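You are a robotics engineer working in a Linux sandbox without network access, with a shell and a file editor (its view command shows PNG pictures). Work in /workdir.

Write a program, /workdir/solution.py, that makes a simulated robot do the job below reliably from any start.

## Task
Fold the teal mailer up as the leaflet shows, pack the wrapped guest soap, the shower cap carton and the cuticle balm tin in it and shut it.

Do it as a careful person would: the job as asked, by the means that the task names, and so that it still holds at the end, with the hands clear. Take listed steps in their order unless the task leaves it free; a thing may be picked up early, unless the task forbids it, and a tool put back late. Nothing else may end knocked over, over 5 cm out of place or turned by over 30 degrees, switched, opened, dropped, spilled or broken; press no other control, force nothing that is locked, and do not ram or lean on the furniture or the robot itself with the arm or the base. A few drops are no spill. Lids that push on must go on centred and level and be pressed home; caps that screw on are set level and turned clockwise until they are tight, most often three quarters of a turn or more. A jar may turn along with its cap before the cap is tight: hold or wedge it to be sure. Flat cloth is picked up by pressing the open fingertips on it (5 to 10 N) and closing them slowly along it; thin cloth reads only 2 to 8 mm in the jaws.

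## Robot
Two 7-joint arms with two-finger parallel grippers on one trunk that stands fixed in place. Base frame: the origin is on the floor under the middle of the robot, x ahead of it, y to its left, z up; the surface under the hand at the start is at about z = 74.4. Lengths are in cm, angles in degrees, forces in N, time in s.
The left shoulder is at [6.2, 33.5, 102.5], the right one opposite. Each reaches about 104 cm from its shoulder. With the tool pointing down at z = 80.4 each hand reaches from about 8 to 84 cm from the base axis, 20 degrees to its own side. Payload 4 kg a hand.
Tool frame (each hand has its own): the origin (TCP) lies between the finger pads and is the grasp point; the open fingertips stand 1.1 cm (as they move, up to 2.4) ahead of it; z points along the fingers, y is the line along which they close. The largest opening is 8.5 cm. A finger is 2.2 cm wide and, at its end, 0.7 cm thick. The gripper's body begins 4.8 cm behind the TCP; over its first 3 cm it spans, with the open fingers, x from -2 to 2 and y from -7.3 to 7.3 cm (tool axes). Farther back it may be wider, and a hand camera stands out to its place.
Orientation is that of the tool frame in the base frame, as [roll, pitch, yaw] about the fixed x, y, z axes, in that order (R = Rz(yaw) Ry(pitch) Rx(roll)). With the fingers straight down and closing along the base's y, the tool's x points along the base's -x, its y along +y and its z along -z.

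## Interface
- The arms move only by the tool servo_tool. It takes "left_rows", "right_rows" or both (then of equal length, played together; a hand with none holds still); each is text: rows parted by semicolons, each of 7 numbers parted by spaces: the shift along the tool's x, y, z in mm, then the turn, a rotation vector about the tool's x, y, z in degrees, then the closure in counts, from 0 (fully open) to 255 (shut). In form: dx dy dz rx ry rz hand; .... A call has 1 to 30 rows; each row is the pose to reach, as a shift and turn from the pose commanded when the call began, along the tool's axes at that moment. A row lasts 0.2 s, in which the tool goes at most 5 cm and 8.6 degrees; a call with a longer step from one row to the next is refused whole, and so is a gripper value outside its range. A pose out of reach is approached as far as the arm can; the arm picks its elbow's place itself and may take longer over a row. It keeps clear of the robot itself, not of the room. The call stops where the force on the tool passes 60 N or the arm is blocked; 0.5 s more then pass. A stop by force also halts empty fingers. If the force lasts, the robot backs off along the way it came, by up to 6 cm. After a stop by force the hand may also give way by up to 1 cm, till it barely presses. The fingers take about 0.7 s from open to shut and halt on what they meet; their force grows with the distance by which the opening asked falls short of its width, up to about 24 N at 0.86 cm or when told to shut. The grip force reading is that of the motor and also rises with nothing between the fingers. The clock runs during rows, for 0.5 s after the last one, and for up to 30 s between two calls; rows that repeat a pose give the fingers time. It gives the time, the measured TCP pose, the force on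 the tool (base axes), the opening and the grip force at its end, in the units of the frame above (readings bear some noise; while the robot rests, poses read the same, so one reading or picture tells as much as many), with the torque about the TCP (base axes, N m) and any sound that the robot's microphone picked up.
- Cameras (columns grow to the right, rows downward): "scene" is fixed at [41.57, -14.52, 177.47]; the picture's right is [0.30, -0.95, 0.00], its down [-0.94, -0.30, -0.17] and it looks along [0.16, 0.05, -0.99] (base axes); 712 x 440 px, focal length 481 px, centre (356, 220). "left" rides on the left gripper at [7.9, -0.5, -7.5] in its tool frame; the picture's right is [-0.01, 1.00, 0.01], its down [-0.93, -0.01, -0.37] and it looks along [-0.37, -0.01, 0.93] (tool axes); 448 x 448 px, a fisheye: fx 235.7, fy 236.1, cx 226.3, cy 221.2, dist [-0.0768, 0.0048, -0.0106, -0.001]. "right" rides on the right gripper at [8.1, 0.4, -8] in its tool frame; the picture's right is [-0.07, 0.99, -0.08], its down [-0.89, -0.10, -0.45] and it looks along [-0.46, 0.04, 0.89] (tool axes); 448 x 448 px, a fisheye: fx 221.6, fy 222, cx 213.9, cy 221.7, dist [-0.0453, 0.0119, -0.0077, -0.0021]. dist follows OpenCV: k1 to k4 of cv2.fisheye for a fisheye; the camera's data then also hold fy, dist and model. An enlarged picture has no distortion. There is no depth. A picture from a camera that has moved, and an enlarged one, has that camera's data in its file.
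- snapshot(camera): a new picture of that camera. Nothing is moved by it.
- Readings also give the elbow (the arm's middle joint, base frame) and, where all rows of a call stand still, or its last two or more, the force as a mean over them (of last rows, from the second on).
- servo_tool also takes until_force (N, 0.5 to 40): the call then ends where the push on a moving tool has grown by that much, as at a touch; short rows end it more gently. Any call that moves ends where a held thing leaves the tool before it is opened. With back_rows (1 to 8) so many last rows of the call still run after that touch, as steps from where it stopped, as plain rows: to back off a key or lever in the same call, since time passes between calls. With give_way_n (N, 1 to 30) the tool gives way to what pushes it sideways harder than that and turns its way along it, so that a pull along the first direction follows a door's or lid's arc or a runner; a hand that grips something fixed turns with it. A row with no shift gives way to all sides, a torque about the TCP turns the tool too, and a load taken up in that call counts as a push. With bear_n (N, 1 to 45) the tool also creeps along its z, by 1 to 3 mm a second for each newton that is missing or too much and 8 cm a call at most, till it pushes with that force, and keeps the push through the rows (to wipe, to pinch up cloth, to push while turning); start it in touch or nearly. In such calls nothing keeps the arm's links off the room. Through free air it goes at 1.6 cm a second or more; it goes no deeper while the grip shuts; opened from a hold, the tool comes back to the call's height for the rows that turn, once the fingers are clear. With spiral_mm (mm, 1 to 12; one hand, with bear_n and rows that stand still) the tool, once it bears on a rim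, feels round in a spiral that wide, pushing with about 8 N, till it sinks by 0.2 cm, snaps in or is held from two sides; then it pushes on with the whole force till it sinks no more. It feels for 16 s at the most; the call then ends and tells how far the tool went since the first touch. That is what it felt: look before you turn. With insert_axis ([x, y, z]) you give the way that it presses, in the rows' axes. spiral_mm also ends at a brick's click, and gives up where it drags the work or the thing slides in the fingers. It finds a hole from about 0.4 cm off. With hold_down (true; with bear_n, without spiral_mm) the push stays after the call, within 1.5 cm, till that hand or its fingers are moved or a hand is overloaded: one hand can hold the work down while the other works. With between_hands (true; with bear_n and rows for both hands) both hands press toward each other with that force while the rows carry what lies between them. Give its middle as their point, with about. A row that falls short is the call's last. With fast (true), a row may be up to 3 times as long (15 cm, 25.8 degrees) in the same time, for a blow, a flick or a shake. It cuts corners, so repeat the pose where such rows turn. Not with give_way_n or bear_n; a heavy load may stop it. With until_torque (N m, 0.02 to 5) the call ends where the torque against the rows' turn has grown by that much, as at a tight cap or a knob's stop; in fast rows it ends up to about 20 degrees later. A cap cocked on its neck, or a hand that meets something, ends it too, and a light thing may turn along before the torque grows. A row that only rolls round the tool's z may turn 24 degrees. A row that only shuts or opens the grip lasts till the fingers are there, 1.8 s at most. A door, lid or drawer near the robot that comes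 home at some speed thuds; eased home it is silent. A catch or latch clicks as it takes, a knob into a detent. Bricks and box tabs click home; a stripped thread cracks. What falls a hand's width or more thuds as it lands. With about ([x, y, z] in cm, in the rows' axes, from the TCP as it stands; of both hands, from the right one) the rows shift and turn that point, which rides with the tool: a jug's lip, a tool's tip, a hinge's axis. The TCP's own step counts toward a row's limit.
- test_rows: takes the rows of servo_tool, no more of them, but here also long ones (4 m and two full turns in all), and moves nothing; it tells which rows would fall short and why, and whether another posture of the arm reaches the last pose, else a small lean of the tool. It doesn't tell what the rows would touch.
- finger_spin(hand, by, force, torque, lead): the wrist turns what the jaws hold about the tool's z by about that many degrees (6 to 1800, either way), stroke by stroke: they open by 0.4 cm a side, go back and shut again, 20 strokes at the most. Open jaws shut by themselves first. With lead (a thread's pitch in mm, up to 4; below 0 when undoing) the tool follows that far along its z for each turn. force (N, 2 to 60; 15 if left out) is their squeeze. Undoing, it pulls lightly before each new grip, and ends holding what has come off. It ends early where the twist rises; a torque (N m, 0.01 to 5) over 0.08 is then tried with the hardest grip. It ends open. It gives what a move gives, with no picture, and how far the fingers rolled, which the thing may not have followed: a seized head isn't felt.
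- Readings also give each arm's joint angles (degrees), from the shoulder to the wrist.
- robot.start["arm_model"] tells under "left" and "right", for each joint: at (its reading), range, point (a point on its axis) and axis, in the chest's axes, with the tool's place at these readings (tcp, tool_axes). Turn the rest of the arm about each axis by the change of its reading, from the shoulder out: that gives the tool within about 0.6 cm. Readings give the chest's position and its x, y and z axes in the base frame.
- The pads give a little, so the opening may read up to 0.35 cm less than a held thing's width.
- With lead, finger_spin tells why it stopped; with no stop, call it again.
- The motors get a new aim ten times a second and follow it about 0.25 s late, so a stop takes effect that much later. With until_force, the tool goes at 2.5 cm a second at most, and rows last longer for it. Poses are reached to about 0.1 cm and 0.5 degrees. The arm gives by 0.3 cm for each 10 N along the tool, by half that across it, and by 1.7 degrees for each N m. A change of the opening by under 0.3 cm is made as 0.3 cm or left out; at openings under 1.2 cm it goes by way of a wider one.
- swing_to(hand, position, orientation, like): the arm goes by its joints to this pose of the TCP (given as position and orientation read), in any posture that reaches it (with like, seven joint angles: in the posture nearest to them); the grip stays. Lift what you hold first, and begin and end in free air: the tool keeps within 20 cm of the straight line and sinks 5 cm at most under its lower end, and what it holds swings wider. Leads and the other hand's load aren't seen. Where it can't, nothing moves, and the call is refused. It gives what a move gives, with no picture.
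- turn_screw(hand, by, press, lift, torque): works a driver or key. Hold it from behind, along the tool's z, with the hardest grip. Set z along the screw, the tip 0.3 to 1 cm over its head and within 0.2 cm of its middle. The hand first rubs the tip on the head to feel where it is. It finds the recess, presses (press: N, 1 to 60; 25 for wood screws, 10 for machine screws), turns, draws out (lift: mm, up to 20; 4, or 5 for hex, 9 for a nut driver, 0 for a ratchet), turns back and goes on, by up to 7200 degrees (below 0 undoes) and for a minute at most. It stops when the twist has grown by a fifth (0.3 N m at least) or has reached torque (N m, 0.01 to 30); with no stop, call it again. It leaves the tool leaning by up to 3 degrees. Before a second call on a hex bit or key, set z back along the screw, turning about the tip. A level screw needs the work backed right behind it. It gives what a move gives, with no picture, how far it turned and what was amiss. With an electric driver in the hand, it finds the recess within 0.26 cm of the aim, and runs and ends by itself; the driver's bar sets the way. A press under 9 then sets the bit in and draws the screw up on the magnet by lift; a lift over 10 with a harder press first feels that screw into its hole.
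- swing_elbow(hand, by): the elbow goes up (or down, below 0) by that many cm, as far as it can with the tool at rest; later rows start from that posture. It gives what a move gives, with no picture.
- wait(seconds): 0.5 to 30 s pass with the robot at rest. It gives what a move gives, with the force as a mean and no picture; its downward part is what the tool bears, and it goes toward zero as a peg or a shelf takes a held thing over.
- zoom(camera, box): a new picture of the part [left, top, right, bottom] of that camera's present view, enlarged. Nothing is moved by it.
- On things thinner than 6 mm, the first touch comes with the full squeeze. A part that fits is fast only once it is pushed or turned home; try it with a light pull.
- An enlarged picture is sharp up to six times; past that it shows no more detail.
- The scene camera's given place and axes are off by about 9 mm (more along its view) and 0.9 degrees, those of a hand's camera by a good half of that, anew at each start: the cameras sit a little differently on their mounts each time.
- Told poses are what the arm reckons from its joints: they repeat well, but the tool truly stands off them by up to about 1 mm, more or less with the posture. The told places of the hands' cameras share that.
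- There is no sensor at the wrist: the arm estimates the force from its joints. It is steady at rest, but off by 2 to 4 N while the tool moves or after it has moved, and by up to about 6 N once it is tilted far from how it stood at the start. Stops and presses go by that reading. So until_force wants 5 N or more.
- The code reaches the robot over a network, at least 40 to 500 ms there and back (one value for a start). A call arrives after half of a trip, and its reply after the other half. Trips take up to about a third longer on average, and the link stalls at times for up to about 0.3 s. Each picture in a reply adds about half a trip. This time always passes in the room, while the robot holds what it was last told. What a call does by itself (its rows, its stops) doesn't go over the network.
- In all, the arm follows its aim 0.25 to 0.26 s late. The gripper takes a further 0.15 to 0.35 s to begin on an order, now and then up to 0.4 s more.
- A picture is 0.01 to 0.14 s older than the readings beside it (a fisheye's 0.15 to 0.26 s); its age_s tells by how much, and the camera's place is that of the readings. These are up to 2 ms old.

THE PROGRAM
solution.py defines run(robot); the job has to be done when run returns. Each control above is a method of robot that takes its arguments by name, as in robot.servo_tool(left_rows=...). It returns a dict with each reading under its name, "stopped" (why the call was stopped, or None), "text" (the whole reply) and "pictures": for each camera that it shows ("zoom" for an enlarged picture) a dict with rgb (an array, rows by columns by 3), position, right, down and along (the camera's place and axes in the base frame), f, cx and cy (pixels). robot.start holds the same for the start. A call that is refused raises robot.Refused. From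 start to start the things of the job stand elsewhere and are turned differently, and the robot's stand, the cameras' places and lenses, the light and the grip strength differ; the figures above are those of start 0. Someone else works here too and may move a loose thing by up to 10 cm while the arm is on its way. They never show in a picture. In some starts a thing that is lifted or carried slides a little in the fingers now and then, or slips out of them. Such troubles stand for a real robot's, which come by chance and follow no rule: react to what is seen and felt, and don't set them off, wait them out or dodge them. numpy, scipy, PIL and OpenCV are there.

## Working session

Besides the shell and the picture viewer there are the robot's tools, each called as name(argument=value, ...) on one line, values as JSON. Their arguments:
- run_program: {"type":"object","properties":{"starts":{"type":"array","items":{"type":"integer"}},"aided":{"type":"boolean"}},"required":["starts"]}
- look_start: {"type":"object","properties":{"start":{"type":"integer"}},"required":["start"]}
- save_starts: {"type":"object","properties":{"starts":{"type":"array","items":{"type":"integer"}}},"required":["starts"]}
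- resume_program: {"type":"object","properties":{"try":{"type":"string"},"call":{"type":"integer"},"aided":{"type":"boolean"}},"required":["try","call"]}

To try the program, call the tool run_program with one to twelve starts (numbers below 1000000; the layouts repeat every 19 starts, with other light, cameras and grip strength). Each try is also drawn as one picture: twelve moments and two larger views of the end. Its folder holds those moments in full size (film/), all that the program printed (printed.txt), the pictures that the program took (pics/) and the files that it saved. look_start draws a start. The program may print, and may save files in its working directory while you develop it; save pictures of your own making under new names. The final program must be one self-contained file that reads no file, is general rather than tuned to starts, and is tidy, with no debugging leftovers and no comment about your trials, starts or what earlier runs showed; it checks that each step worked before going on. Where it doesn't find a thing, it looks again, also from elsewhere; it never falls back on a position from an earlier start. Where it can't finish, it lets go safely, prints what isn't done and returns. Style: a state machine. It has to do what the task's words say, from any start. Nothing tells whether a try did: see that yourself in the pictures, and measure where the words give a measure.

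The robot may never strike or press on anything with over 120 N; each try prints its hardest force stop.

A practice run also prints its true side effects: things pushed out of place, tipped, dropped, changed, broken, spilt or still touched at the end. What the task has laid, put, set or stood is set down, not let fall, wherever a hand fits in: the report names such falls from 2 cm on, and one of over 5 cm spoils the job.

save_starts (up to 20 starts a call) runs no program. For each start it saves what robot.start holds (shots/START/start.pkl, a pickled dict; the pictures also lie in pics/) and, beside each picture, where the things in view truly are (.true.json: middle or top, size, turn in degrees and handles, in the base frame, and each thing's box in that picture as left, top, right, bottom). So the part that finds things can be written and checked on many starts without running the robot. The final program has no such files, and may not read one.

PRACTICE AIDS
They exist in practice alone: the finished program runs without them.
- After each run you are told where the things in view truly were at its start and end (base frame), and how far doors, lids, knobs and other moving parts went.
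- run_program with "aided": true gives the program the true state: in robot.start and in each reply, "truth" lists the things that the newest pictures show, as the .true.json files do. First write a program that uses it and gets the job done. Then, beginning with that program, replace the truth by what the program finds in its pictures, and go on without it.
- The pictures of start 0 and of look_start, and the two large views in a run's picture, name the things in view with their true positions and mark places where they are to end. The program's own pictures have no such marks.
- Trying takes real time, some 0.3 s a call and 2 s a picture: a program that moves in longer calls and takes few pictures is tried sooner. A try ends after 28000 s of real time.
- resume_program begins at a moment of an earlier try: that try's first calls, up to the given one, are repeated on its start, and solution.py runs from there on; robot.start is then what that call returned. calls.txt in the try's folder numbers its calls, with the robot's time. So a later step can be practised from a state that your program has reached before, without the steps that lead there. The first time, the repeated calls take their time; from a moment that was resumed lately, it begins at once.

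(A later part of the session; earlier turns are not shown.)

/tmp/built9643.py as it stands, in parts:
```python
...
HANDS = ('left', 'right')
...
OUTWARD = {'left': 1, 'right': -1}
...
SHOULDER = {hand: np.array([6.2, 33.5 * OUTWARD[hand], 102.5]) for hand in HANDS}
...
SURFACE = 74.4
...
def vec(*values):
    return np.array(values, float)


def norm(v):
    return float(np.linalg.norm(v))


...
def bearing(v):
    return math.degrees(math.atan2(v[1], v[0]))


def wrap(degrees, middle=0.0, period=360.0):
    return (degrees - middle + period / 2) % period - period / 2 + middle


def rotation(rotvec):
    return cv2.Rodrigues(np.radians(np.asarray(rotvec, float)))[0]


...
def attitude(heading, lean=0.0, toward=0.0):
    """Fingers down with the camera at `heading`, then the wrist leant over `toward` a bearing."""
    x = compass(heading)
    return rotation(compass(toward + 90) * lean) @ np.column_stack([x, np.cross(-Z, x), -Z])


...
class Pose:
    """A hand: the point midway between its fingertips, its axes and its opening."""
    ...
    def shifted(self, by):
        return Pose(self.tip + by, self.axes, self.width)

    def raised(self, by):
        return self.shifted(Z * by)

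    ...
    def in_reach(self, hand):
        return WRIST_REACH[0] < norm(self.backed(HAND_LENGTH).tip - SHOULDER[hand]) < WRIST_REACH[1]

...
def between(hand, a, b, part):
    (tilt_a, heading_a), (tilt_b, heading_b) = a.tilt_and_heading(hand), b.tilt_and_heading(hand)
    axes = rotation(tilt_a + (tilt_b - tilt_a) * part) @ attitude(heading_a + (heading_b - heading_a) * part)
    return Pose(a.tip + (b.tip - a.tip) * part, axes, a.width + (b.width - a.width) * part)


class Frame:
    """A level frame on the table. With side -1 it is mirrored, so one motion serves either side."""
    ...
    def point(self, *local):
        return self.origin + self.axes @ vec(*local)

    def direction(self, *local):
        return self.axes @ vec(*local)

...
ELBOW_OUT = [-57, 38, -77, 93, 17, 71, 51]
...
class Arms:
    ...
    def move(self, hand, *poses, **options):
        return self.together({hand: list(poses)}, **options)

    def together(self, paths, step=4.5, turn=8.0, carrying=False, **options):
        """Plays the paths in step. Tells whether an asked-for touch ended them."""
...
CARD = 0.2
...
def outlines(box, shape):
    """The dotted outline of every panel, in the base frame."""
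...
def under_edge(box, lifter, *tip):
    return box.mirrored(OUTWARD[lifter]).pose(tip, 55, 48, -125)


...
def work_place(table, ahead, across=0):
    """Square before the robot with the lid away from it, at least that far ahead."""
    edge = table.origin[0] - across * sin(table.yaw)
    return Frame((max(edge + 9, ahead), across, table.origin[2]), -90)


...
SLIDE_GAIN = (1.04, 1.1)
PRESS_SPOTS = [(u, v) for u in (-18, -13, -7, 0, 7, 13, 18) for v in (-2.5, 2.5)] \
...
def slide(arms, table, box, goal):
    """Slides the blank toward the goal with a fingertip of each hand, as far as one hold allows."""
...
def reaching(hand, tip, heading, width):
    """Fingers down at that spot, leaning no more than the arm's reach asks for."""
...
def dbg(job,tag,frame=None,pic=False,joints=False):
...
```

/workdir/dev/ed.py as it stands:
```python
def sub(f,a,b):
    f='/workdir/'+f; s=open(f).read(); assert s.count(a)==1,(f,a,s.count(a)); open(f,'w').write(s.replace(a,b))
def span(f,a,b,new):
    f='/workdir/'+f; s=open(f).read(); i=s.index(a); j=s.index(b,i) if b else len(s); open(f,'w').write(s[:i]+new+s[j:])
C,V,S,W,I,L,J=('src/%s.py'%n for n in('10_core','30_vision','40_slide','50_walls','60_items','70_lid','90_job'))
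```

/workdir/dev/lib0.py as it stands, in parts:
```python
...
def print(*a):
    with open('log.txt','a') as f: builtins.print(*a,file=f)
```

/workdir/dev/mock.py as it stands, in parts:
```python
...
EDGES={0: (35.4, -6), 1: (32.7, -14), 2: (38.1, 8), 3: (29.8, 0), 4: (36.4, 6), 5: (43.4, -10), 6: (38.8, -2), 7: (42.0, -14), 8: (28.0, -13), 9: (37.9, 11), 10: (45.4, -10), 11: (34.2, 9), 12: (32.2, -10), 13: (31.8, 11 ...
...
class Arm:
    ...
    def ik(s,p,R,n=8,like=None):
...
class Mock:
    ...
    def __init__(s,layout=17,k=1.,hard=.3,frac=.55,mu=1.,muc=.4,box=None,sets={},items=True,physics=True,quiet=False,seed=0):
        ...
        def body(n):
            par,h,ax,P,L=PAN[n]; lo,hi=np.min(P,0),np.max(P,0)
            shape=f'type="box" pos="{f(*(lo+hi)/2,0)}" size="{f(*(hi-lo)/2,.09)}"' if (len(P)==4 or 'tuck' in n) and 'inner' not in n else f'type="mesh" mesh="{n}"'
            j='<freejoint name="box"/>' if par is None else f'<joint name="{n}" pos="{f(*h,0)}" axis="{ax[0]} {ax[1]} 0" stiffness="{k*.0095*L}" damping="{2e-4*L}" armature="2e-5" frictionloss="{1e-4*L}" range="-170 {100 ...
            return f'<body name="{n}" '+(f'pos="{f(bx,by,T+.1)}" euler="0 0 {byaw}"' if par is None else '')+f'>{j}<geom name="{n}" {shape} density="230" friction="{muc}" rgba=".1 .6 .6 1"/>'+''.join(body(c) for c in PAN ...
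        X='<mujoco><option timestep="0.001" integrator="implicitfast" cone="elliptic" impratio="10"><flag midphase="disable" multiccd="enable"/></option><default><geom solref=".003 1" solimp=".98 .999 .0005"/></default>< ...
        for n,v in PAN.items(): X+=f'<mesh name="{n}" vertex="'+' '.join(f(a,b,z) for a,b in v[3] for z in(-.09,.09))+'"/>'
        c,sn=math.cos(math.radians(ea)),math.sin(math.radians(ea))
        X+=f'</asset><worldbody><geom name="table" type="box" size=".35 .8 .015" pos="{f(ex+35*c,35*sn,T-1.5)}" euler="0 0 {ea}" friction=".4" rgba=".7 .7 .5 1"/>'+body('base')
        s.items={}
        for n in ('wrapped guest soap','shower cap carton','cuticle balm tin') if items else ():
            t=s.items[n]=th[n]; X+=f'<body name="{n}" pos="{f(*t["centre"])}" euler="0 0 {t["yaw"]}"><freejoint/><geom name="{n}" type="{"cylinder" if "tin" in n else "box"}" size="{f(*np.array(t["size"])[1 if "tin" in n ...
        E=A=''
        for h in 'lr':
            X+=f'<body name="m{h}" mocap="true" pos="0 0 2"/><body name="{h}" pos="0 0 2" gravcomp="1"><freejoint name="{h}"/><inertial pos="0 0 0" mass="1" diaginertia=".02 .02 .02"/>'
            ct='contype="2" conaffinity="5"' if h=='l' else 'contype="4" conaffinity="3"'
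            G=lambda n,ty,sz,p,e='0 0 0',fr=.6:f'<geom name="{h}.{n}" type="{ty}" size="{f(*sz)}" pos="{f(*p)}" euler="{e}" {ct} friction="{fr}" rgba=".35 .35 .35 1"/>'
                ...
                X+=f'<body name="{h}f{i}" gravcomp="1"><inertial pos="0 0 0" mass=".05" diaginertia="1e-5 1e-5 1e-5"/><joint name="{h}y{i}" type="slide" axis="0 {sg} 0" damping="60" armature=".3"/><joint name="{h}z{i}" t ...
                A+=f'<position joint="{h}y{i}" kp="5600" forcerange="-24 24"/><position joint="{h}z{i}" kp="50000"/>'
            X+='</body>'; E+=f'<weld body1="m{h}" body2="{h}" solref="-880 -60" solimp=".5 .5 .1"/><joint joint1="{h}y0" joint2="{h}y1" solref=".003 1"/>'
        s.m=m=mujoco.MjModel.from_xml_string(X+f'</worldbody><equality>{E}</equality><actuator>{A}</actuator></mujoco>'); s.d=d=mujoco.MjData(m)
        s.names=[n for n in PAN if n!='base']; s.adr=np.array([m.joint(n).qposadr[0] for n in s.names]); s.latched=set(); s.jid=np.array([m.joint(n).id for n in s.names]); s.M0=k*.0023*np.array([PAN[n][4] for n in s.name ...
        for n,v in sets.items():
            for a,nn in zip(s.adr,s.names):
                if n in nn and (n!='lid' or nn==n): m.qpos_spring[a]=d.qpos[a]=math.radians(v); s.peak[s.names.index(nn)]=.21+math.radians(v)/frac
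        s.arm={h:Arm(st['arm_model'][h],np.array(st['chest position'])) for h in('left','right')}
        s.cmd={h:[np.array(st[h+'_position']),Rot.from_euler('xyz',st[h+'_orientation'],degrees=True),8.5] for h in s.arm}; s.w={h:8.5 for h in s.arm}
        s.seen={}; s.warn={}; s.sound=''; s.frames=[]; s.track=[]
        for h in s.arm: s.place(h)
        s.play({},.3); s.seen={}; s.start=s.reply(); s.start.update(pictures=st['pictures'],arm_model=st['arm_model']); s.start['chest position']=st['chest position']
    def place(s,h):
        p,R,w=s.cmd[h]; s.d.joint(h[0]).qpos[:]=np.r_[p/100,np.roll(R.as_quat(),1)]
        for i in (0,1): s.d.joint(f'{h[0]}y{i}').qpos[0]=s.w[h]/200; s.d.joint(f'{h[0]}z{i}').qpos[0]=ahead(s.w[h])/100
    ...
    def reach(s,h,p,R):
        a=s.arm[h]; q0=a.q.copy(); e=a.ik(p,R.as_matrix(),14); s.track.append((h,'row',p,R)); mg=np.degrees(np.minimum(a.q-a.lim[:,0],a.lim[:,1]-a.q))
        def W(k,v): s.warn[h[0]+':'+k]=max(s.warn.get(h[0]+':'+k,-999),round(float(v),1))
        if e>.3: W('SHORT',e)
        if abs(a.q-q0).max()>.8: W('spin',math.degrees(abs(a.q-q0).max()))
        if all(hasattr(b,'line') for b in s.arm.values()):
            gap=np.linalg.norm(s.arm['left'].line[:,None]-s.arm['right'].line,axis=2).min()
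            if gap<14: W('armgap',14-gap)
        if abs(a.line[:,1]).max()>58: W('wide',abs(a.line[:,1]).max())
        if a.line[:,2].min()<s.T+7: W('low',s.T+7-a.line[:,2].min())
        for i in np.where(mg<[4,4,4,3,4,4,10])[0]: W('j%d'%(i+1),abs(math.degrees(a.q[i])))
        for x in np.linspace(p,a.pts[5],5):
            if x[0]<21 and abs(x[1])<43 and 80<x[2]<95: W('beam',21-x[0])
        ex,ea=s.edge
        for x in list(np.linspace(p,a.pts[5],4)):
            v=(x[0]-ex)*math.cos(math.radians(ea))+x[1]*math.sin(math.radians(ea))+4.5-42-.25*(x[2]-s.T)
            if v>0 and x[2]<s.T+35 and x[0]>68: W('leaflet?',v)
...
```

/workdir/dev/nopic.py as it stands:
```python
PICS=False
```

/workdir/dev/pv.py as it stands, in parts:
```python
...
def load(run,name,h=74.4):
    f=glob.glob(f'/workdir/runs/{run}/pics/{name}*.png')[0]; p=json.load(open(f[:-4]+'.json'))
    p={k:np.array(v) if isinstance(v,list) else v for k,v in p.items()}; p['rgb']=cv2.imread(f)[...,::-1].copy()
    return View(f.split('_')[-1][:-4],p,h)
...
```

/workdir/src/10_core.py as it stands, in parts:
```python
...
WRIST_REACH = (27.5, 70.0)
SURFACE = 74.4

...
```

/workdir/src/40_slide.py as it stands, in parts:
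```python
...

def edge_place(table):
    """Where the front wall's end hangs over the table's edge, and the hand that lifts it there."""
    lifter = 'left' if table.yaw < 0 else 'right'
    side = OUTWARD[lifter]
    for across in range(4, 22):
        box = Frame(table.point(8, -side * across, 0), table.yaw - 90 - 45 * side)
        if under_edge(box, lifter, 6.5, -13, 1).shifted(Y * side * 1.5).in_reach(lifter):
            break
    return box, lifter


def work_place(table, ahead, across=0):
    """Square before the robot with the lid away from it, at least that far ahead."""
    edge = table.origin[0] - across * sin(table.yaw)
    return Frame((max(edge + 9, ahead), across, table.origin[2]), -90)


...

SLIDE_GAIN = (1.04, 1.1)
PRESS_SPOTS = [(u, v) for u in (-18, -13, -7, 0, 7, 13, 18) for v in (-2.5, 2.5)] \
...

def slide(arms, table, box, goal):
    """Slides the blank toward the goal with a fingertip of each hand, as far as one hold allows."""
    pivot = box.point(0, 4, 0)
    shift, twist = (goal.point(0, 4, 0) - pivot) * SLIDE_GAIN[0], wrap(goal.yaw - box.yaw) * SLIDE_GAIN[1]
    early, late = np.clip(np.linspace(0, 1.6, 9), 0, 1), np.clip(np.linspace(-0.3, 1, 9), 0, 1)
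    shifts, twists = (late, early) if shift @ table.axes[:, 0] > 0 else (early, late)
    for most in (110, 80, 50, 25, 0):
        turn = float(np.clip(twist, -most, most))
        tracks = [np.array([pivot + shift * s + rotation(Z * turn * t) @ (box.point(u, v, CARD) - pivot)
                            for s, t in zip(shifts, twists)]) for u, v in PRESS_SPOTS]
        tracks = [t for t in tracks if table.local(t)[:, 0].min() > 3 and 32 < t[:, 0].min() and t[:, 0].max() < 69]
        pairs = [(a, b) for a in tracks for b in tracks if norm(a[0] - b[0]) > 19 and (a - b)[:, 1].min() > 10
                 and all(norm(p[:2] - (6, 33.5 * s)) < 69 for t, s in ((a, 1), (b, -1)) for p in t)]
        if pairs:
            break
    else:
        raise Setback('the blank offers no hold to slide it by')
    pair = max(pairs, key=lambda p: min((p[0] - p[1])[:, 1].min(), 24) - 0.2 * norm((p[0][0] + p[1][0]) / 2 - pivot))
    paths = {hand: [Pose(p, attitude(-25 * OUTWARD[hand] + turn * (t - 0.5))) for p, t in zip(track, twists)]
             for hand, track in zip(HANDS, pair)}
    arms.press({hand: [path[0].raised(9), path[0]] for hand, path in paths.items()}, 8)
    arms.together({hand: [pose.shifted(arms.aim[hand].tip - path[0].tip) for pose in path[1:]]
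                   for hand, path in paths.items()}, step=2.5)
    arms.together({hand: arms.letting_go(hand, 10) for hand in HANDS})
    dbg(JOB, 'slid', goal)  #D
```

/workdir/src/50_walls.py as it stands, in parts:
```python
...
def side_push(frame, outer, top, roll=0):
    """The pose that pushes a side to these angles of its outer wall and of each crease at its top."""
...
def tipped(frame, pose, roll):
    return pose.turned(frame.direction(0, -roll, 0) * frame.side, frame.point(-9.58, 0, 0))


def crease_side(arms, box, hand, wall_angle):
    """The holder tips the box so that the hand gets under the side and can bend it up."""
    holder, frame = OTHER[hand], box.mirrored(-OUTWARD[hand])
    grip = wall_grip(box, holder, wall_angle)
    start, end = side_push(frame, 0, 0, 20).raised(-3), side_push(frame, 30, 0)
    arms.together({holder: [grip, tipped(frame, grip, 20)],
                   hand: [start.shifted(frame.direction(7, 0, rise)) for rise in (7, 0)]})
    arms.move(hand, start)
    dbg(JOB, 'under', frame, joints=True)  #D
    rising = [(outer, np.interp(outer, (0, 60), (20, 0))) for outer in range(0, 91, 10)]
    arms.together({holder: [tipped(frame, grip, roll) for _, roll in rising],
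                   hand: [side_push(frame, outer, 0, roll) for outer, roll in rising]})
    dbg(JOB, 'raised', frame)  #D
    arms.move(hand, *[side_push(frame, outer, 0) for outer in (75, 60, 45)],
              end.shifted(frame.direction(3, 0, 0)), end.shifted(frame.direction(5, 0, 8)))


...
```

View /workdir/dev/v.png

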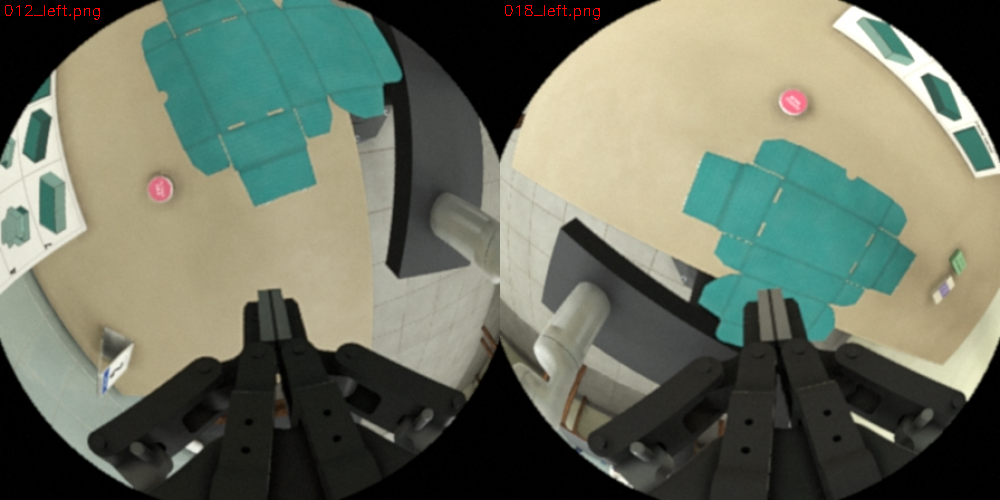

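```bash
cd /workdir/dev && python3 - <<'E'
from ed import *
span(S,"def edge_place","def work_place",'''def gap_to_robot(box):
    """The room between the flat blank and the plate that carries the arms, which is about as high as the table."""
    return np.vstack(outlines(box, {}))[:, 0].min() - PLATE_AHEAD


def edge_place(table):
    """Where the front wall's end hangs over the table's edge, and the hand that lifts it there."""
    places = []
    for lifter in HANDS if table.yaw < 0 else HANDS[::-1]:
        side = OUTWARD[lifter]
        for across in range(4, 22):
            box = Frame(table.point(8, -side * across, 0), table.yaw - 90 - 45 * side)
            if under_edge(box, lifter, 6.5, -13, 1).shifted(Y * side * 1.5).in_reach(lifter):
                break
        places.append((box, lifter))
    box, lifter = max(places, key=lambda place: min(gap_to_robot(place[0]), 1))
    return kept_off_robot(box, 1), lifter


def kept_off_robot(box, gap):
    return Frame(box.origin + X * max(0, gap - gap_to_robot(box)), box.yaw)


''')
span(S,"def slide(","        tracks = [t for t",'''def slide(arms, table, box, goal):
    """Slides the blank with a fingertip of each hand: to the goal, or to the middle if it needs more turning."""
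    pivot, twist = box.point(0, 4, 0), wrap(goal.yaw - box.yaw) * SLIDE_GAIN[1]
    early, late = np.clip(np.linspace(0, 1.6, 13), 0, 1), np.clip(np.linspace(-0.3, 1, 13), 0, 1)
    for most in (110, 80, 50, 25, 0):
        turn = float(np.clip(twist, -most, most))
        shift = (goal if abs(twist - turn) < 15 else work_place(table, 39)).point(0, 4, 0) - pivot
        shift *= SLIDE_GAIN[0] + SLIDE_SLACK / max(norm(shift), 1)
        shifts, twists = (late, early) if shift @ table.axes[:, 0] > 0 else (early, late)
        stops = [Frame(pivot + shift * s + rotation(Z * turn * t) @ (box.origin - pivot), box.yaw + turn * t)
                 for s, t in zip(shifts, twists)]
        stops = [box] + [kept_off_robot(stop, 0.6 + abs(turn) / 50) for stop in stops[1:]]
        tracks = [np.array([stop.point(u, v, CARD) for stop in stops]) for u, v in PRESS_SPOTS]
''')
sub(S,"SLIDE_GAIN = (1.04, 1.1)","SLIDE_GAIN, SLIDE_SLACK = (1.04, 1.1), 0.3")
sub(C,"SURFACE = 74.4","SURFACE, PLATE_AHEAD = 74.4, 16.0")
sub('dev/mock.py',"if x[0]<21 and abs(x[1])<43 and 80<x[2]<95","if x[0]<21 and abs(x[1])<48 and x[2]<78")
sub('dev/mock.py','''friction=".4" rgba=".7 .7 .5 1"/>'+body''','''friction=".4" rgba=".7 .7 .5 1"/><geom name="plate" type="box" size=".1 .45 .03" pos=".06 0 {T/100-.02}"/>'+body''')
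sub(W,'''    start, end = side_push(frame, 0, 0, 20).raised(-3), side_push(frame, 30, 0)
    arms.together({holder: [grip, tipped(frame, grip, 20)],
                   hand: [start.shifted(frame.direction(7, 0, rise)) for rise in (7, 0)]})
    arms.move(hand, start)
''','''    flat, end = side_push(frame, 0, 0), side_push(frame, 30, 0)
    arms.together({holder: [grip, tipped(frame, grip, 20)],
                   hand: [flat.shifted(frame.direction(6, 0, rise)) for rise in (10, 2.3)]})
    dbg(JOB, 'tipped', frame)  #D
    arms.move(hand, flat.shifted(frame.direction(-0.5, 0, 2.3)), side_push(frame, 0, 0, 10))
''')
sub(W,"    rising = [(outer, np.interp(outer, (0, 60), (20, 0))) for outer in range(0, 91, 10)]","    rising = [(outer, np.interp(outer, (0, 60), (20, 0))) for outer in range(0, 91, 10)]")
E
cat > /tmp/t.py <<'E'
import sys,os; sys.path.insert(0,'/workdir/dev'); os.system('/workdir/dev/B nopic.py')
from pv import *
import mock
for k,(x,a) in mock.EDGES.items():
    b,l=edge_place(Frame((x,0,74),a)); print(k,l,b.origin[:2],b.yaw,round(gap_to_robot(b),1),'*' if (l=='left')!=(a<0) else '',end=' | ')
print()
st=pickle.load(open('/workdir/shots/11/start.pkl','rb'))
h='left'; a=mock.Arm(st['arm_model'][h],np.array(st['chest position']))
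for p in [(76,9),(70,30),(55,20),(55,50),(40,25),(35,50),(45,5)]:
    o=''
    for tw in(-170,-150,-125,125,150,170):
        P=Pose((47,29,SURFACE+25),attitude(-70,22,90),8.5); a.q=np.radians(ELBOW_OUT); a.ik(P.tcp,P.axes,60,np.radians(ELBOW_OUT))
        tip=vec(*p,75); hd=tw+bearing(tip-SHOULDER[h])-25; G=reaching(h,tip,hd,8.5)
        for f in np.linspace(0,1,30): q=between(h,P,G,f); e=a.ik(q.tcp,q.axes,14)
        o+=' %d:hd%d j7=%d%s'%(tw,wrap(hd,-45),np.degrees(a.q[6]),'!'*(e>.3))
    print(p,o)
E
python3 /tmp/t.py
```

```text
0 left [ 41.7 -16.7] -141 5.8  | 1 right [44.8 15.5] -59 12.9 * | 2 right [44.6 11. ] -37 8.5  | 3 right [37.8 21. ] -45 3.1  | 4 right [42.8 15.8] -39 6.9  | 5 left [50.6 -5.3] -145 14.1  | 6 left [ 46.4 -12.3] -137 11.2  | 7 left [48.8 -5.8] -149 11.8  | 8 right [40.3 17.7] -58 8.3 * | 9 right [45.   5.5] -34 8.4  | 10 left [52.6 -5.3] -145 16.1  | 11 right [39.4 18. ] -36 3.1  | 12 right [43.4 17.3] -55 11.0 * | 13 left [ 43.3 -17.1] -124 11.0 * | 14 right [37.  20.7] -47 2.7 * | 15 left [50.1 -5.5] -146 13.5  | 16 left [ 40.8 -17. ] -143 4.6  | 17 left [ 43.2 -15.5] -139 7.7  | 18 right [50.1  4.5] -41 14.6  | Traceback (most recent call last):
  File "/tmp/t.py", line 15, in <module>
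    o+=' %d:hd%d j7=%d%s'%(tw,wrap(hd,-45),np.degrees(a.q[6]),'!'*(e>.3))
                                                              ~~~^^~~~~~
TypeError: can't multiply sequence by non-int of type 'numpy.bool'
```

```bash
cd /workdir/dev && sed -i "s/'!'\*(e>.3)/'!'*int(e>.3)/" /tmp/t.py && python3 /tmp/t.py | tail -7
```

```text
(76, 9)  -170:hd-214 j7=173 -150:hd-194 j7=154 -125:hd-169 j7=129 125:hd80 j7=-102 150:hd105 j7=-124 170:hd125 j7=-142
(70, 30)  -170:hd-198 j7=164 -150:hd-178 j7=145 -125:hd-153 j7=121 125:hd96 j7=-101 150:hd121 j7=-123 170:hd-218 j7=175!
(55, 20)  -170:hd-210 j7=144 -150:hd-190 j7=125 -125:hd-165 j7=102 125:hd84 j7=-102 150:hd109 j7=-122 170:hd129 j7=-138
(55, 50)  -170:hd-176 j7=146 -150:hd-156 j7=127 -125:hd-131 j7=104 125:hd118 j7=-99 150:hd-216 j7=175! 170:hd-196 j7=164
(40, 25)  -170:hd-209 j7=123 -150:hd-189 j7=105 -125:hd-164 j7=82 125:hd85 j7=-101 150:hd110 j7=-119 170:hd130 j7=-134
(35, 50)  -170:hd-165 j7=121 -150:hd-145 j7=103 -125:hd-120 j7=81 125:hd129 j7=-95 150:hd-205 j7=158 170:hd-185 j7=140
(45, 5)  -170:hd128 j7=-156 -150:hd-211 j7=122 -125:hd-186 j7=99 125:hd63 j7=-105 150:hd88 j7=-124 170:hd108 j7=-140
```

```bash
cd /workdir && for r in 049_start12 049_start14 048_start7; do grep -B4 -A9 "^SETBACK what" runs/$r/log.txt | grep -E "^(gripped|SETBACK|  item.*score)" | sed -E 's/\|M.*//; s/\[-?[0-9 ]+( -?[0-9]+){6}\]//g' | cut -c1-150; done; grep -h "^== " runs/049_start1[1-6]/log.txt | awk '{print $5}' | sort -n | tail -1;  grep -hE "^fit.* lid=" runs/049*/log.txt | sed -E 's/.*match/match/; s/ (lbe|lfe|liw|low|lwt|rbe|rfe|riw|row|rwt)=[0-9]+//g'; grep -hE "^(under|tipped)" runs/049*/log.txt | sed -E 's/#.*\|M/M/; s/ (lbe|lfe|rbe|rfe)=[0-9]+//g'
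```

```text
  item wrapped [ 39.2 -54. ] 144 score 0.29 err [-0.  0.] -0
  item wrapped [ 39.2 -54. ] 143 score 0.30 err [-0.  0.] -1
gripped 29.1 #268 t=480 |l[-29.1 -0.2 25.2] F[ 1 1 -1] w3.56 |r[53.8 -7.7 0.5] F[-2 0 1] w4.48 
SETBACK what the hand held has slipped out #271 t=484 |l[-29.1 -0.2 25.2] F[ 1 1 -1] w3.56 |r[35.8 -2. 3. ] F[ 1 -1 1] w3.80 
  item wrapped [ 43.8 -39.8] 50 score 0.24 err [-0.1 -0.1] -1
  item shower  [67.  24.2] 11 score 0.20 err [-0.2  0.2] 0
  item cuticle [ 32.6 -48.6] -42 score 0.50 err [-0.1 -0.4] -30
  item shower  [ 42.2 -54.4] 8 score 0.32 err [-0.1 -0.4] -0
  item shower  [ 42.  -54.4] 8 score 0.32 err [-0.3 -0.4] -0
gripped 12.0 #414 t=769 |l[-29.3 -0.1 26.4] F[ 0 -1 -3] w8.50 |r[54.1 -4.8 0.4] F[2 3 0] w3.53 
SETBACK what the hand held has slipped out #417 t=775 |l[-29.3 -0.1 26.4] F[ 0 0 -2] w8.50 |r[25.9 0.9 3.1] F[ 3 0 -1] w3.19 
  item wrapped [45.8 -5.5] -5 score 0.37 err [-0.2 -0.4] -1
  item shower  [ 47.4 -27. ] 132 score 0.25 err [-0.1 -0.4] 1
  item cuticle [61.4 27.8] -42 score 0.45 err [0.2 0.1] 47
  item shower  [ 47.2 -26.6] 131 score 0.33 err [-0.3  0. ] 0
  item cuticle [61.2 28. ] 40 score 0.44 err [0.  0.3] -51
  item cuticle [61. 28.] -5 score 0.51 err [-0.2  0.3] 84
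gripped 17.4 #485 t=886 |l[-28.2 13.9 0.5] F[ 0 0 -2] w3.72 |r[28.7 -0. 26.4] F[ 1 0 -1] w8.47 
SETBACK what the hand held has slipped out #488 t=890 |l[-26. 1. 3.1] F[-1 1 -3] w3.08 |r[28.7 -0. 26.4] F[ 1 0 -1] w8.47 
  item wrapped [45.9 -5.5] -5 score 0.37 err [-0.1 -0.4] -1
  item shower  [45.7  4.9] -2 score 0.38 err [-0.2 -0.2] -0
  item cuticle [47.4 26.2] 41 score 0.37 err [0.  0.5] 27
  item cuticle [47.4 25.8] 3 score 0.41 err [-0.   0.1] -11
  item cuticle [47.2 25.8] 26 score 0.57 err [-0.2  0.1] 12
  item wrapped [ 75.8 -42.2] 134 score 0.33 err [0.2 0.2] -1
  item wrapped [ 75.8 -42.4] 134 score 0.35 err [0.2 0. ] -1
gripped 16.7 #222 t=407 |l[-29.1 -4.4 25.5] F[-3 -3 1] w3.47 |r[42.1 24.8 0.6] F[1 0 0] w4.53 
SETBACK what the hand held has slipped out #225 t=410 |l[-29.1 -4.4 25.5] F[-4 -3 0] w3.47 |r[37.2 17.5 3.1] F[1 0 0] w3.84 
  item wrapped [ 75.8 -42.2] 135 score 0.30 err [ 0.3 -0.2] 1
  item shower  [ 46.6 -42.2] 121 score 0.25 err [0.1 0. ] -0
  item cuticle [70.2 26.2] -38 score 0.48 err [0.2 0.1] 84
64
match 0.90 lid=90 tuck=90 |M[-0.2 0.2 0.2] -0.6 bw=91 fw=89 llw=88 l=89 rlw=88 tf=90
match 0.99 lid=90 tuck=90 |M[0.1 0.2 0.2] 0.1 bw=91 fw=89 llw=88 l=89 rlw=88 tf=90
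match 0.90 lid=90 tuck=90 |M[-0. 0.1 0.1] -1.0 llw=89 l=90 rlw=88
match 0.94 lid=110 tuck=91 |M[-0.1 0.2 0.1] -0.3 bw=91 fw=89 llw=88 l=91 rlw=89 tf=89
match 0.93 lid=90 tuck=90 |M[0.2 0.2 0.2] -0.1 bw=91 fw=89 llw=88 l=89 rlw=88 tf=90
match 0.98 lid=90 tuck=90 |M[0.1 0.1 0.2] 0.0 bw=91 fw=89 llw=88 l=88 rlw=89 tf=91
under M[-0.7 0.2 3.4] 0 20 bw=42 fw=69 liw=1 low=3 lwt=2 row=20
tipped M[-0.3 0.2 0.3] 1 1 bw=87 fw=90 liw=92 low=90 lwt=88 l=-4 rlw=-7
under M[-1.1 0. 3.9] 0 21 bw=87 fw=90 liw=92 low=90 lwt=88 row=4
under M[-0.7 -0.2 3.5] 0 20 fw=70 low=19 lwt=1 riw=2 row=3 rwt=2
tipped M[0.1 0.1 0.5] -1 1 bw=86 fw=90 llw=-8 l=-4 riw=92 row=90 rwt=88
under M[-0.9 0.1 4. ] 0 21 bw=87 fw=90 low=4 riw=92 row=90 rwt=88
under M[-1.7 0.1 2. ] -4 9 fw=67 liw=47 low=-33 lwt=33 row=9
under M[-0.6 -0.2 3.4] 0 20 fw=70 liw=19 low=-6 lwt=12 row=20
tipped M[-0.3 0. 0.3] 1 1 bw=86 fw=90 liw=92 low=90 lwt=87 l=-5 rlw=-9
under M[-1.1 -0.1 4. ] 0 21 bw=87 fw=90 liw=92 low=90 lwt=87 row=4
under M[-0.6 -0.1 3.4] 0 20 fw=70 low=20 riw=1 row=3 rwt=1
tipped M[0.2 0.1 0.3] -1 1 bw=87 fw=90 llw=-8 l=-4 riw=92 row=90 rwt=88
under M[-1.1 -0.1 3.9] 0 21 bw=87 fw=90 low=4 riw=92 row=90 rwt=88
under M[-1.1 0.1 3.2] 0 18 fw=70 low=18 riw=1 row=3 rwt=1
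tipped M[ 0.1 -0. 0.4] 0 1 bw=86 fw=90 llw=-9 l=-5 riw=92 row=90 rwt=88
under M[-0.9 -0.1 4. ] 0 21 bw=87 fw=90 low=3 lwt=1 riw=92 row=90 rwt=88
under M[-0.9 -0.1 3.5] 0 20 fw=70 low=19 lwt=1 riw=1 row=2 rwt=1
tipped M[0.2 0.1 0.4] -0 1 bw=86 fw=90 llw=-8 l=-4 riw=92 row=90 rwt=87
under M[-1. -0.1 4.1] 0 21 bw=87 fw=90 low=6 lwt=1 riw=92 row=90 rwt=87
```

```bash
cd /workdir && wc -l src/* && cat src/60_items.py
```

```text
  297 src/10_core.py
   62 src/20_mailer.py
  237 src/30_vision.py
   74 src/40_slide.py
  199 src/50_walls.py
  159 src/60_items.py
   92 src/70_lid.py
  391 src/90_job.py
 1511 total


# ----------------------------------------------------------------- the items

GRIP_HEIGHT, CARRY_HEIGHT = 0.45, 2.6


def hand_for(point):
    return 'left' if point[1] > 0 else 'right'


def reaching(hand, tip, heading, width):
    """Fingers down at that spot, leaning no more than the arm's reach asks for."""
    toward = bearing(SHOULDER[hand] - tip)
    for lean in sorted(range(-30, 46, 3), key=abs):
        pose = Pose(tip, attitude(heading, lean, toward), width)
        if pose.in_reach(hand):
            return pose
    raise Setback('an item lies out of reach')


def choose_grip(hand, item, place, table, obstacles):
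    """The heading and opening that keep the fingers clear of other things and the wrist off its stop."""
    def cost(grip):
        heading, width = grip
        fingers = [place.origin + compass(heading + turn) * (width / 2 + 1.3) for turn in (-90, 90)]
        room = min([norm((finger - middle)[:2]) - radius for finger in fingers for middle, radius in obstacles] + [1.5])
        twist = wrap(heading - bearing(place.origin - SHOULDER[hand]) + 25 * OUTWARD[hand])
        depth = table.local(place.origin + compass(heading) * 10)[0]
        return abs(twist) / 60 + 5 * (abs(twist) > 125) + 3 * (width > item.width) - 2 * room + max(0, depth - 38)

    if item.length == item.width:
        return min([(heading, item.width) for heading in range(0, 360, 15)], key=cost)
    return min([(place.yaw + 90 * k, item.length if k % 2 else item.width) for k in range(4)], key=cost)


def pick(arms, eyes, item, place, table, obstacles):
    """Looks from close by till the item is where it was last seen, then lifts it. Gives hand and heading."""
    hand, steady = hand_for(place.origin), False
    for attempt in range(7):
        heading, width = choose_grip(hand, item, place, table, obstacles)
        opening = min(width + 2.2, WIDE_OPEN)
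        over = place.origin + (Z * 2.5 - compass(heading) * 4 if steady else Z * (9 + attempt) - compass(heading + 50 * attempt) * 6)
        arms.move(hand, reaching(hand, over, heading, WIDE_OPEN))
        x, y, z = place.origin
        views, points = eyes.look(hand), grid(z, 0.2, (x - 17, x + 17), (y - 17, y + 17))
        expected = np.linalg.norm(points - place.origin, axis=2) < 2.5
        found = find_item(views, item, points, 0.2) or find_item(views, item, points, 0.2, expected)
        dbg_item(item, found)  #D
        was_steady, steady = steady, found is not None
        if found is not None:
            moved, place = norm(found.origin - place.origin), found
            if was_steady and moved < 1.2:
                break
    else:
        raise Setback('the %s is not to be found from close by' % item.name)
    heading = heading if item.length == item.width else wrap(place.yaw, heading, 90)
    grip = reaching(hand, place.origin - Z * ITEM_HEIGHT, heading, opening)
    grip = grip.raised(max(GRIP_HEIGHT, grip.resting(Z).tip[2] - grip.tip[2] + 0.1))
    arms.move(hand, grip.raised(3.5), grip.raised(2.5))
    if arms.move(hand, grip, step=0.5, until_force=9):
        raise Setback('a finger came down on something beside the %s' % item.name)
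    arms.move(hand, grip.opened(width + 1), grip.opened(width + 0.2))
    for short in (0.4, 0.75, 1.1, 1.45):
        arms.move(hand, *[grip.opened(width - short)] * 4)
        if arms.squeeze(hand) > 3.5:
            break
    dbg(JOB, 'gripped %.1f' % arms.squeeze(hand))  #D
    arms.move(hand, arms.aim[hand].raised(CARRY_HEIGHT), step=1, carrying=True)
    check_load(arms, hand)
    return hand, heading


def has_item(arms, hand):
    return arms.width(hand) > 1.5 and arms.squeeze(hand) > 1.5 and arms.aim[hand].width > 1.5


def check_load(arms, hand):
    if not has_item(arms, hand):
        raise Setback('the hand has come away empty')


def set_down(arms, hand, pose):
    """Lowers what the hand holds till it lies, and opens the fingers a little."""
    check_load(arms, hand)
    arms.move(hand, pose, step=0.5, until_force=8, carrying=True)
    arms.move(hand, *[arms.aim[hand].opened(min(arms.width(hand) + 1.3, WIDE_OPEN))] * 4)


def put_aside(arms, hand, heading, spot):
    pose = reaching(hand, spot, heading, arms.aim[hand].width)
    sag = 3 * norm(pose.axes[2, :2] - arms.aim[hand].axes[2, :2])
    pose = pose.raised(arms.aim[hand].tip[2] - CARRY_HEIGHT - spot[2] + sag)
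    arms.move(hand, pose.raised(CARRY_HEIGHT), step=3, carrying=True)
    set_down(arms, hand, pose)
    arms.move(hand, arms.aim[hand].backed(8))


def bring_beside(arms, hand, box):
    """Carries the item low and wide of the lid to the box's side, and turns it the way it goes in."""
    frame, held = box.mirrored(-OUTWARD[hand]), arms.aim[hand]
    u, v, z = frame.local(held.tip)
    beside = frame.pose((26, 1, z + 3 * norm(held.axes[2, :2])), 225, width=held.width)
    clear = [held.shifted(frame.direction(26 - u, 0, 0))] if u < 26 else []
    arms.move(hand, *clear, beside, step=3, carrying=True)


def put_in_box(arms, hand, box, across):
    """Sets the item down near the middle of the box, the only place where the open hand fits in."""
    side, held = -OUTWARD[hand], arms.aim[hand]
    height = held.tip[2] - CARRY_HEIGHT - box.origin[2] + CARD

    def pose(u, v, z, heading=267):
        return box.mirrored(side).pose((u, v, z), heading, width=held.width)

    check_load(arms, hand)
    arms.move(hand, pose(17, -2, height + 7.4, 250), pose(across * side, -0.6, height + 7.4), carrying=True)
    if arms.move(hand, pose(across * side, -0.6, height + 1.2), until_force=9, carrying=True):
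        raise Setback('the way down into the box is not free')
    set_down(arms, hand, pose(across * side, -0.6, height))
    dbg(JOB, 'set down', box)  #D
    arms.move(hand, arms.aim[hand].raised(2.6))


def push_along(arms, hand, box, item, start):
    """Shut fingers push an item from there toward its end of the box."""
    way, axes = np.sign(item.slot), arms.aim[hand].axes
    behind, end = start - way * (arms.aim[hand].width / 2 + 1.1), item.slot - way * (item.width / 2 + 1.3)
    arms.move(hand, *[Pose(box.point(behind, -0.6, 3.4), axes)] * 5)
    if not arms.move(hand, Pose(box.point(behind, -0.6, 0.7), axes), step=0.5, until_force=8):
        arms.move(hand, Pose(box.point(end, -0.6, 0.7), axes), step=0.6)
    arms.move(hand, Pose(box.point(start / 2, -0.6, 4), axes), step=1.5)
    dbg(JOB, 'pushed', box)  #D


def intrusion(points, table, box):
    """How far points lie within the room that the blank and the hands need for the folding."""
    points, work = np.asarray(points)[..., :2], work_place(table, SIDES_AHEAD)
    stops = [frame.point(0, 4, 0)[:2] for frame in (box, edge_place(table)[0], work_place(table, BACK_AHEAD))]
    track = np.vstack([np.linspace(a, b, 8) for a, b in zip(stops, stops[1:])])
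    swept = 28.5 - np.linalg.norm(points[..., None, :] - track, axis=-1).min(-1)
    beside = np.minimum(42 - np.abs(points[..., 1]), 12 - np.abs(points[..., 0] - work.origin[0] + 2))
    return np.maximum(np.maximum(swept, beside), 0)


def spot_aside(views, table, box, place, others):
    """The nearest bare place on the table that is out of the way, or None."""
    hand, points = hand_for(place.origin), grid(table.origin[2], 1.0)

    def distance(point):
        return np.linalg.norm((points - point)[..., :2], axis=2)

    bare = (seen_as(views, 'table', points) + seen_as(views, 'teal', points) > 0.5) | (distance(place.origin) < 5.5)
    room = np.min([distance_inside(closed(np.uint8(bare)))] + [distance(other) - 4 for other in others], axis=0)
    depth = table.local(points)[..., 0]
    cost = distance(place.origin) + 5 * np.maximum(8 - room, 0) + 8 * intrusion(points - Y * 1.5 * OUTWARD[hand], table, box)
    cost[(room < 4) | (depth < 8) | (depth > 32) | (np.abs(distance(SHOULDER[hand]) - 48) > 18)
         | (np.abs(points[..., 1] * OUTWARD[hand] - 35) > 20)] = np.inf
    return points.reshape(-1, 3)[cost.argmin()] if np.isfinite(cost.min()) else None
```

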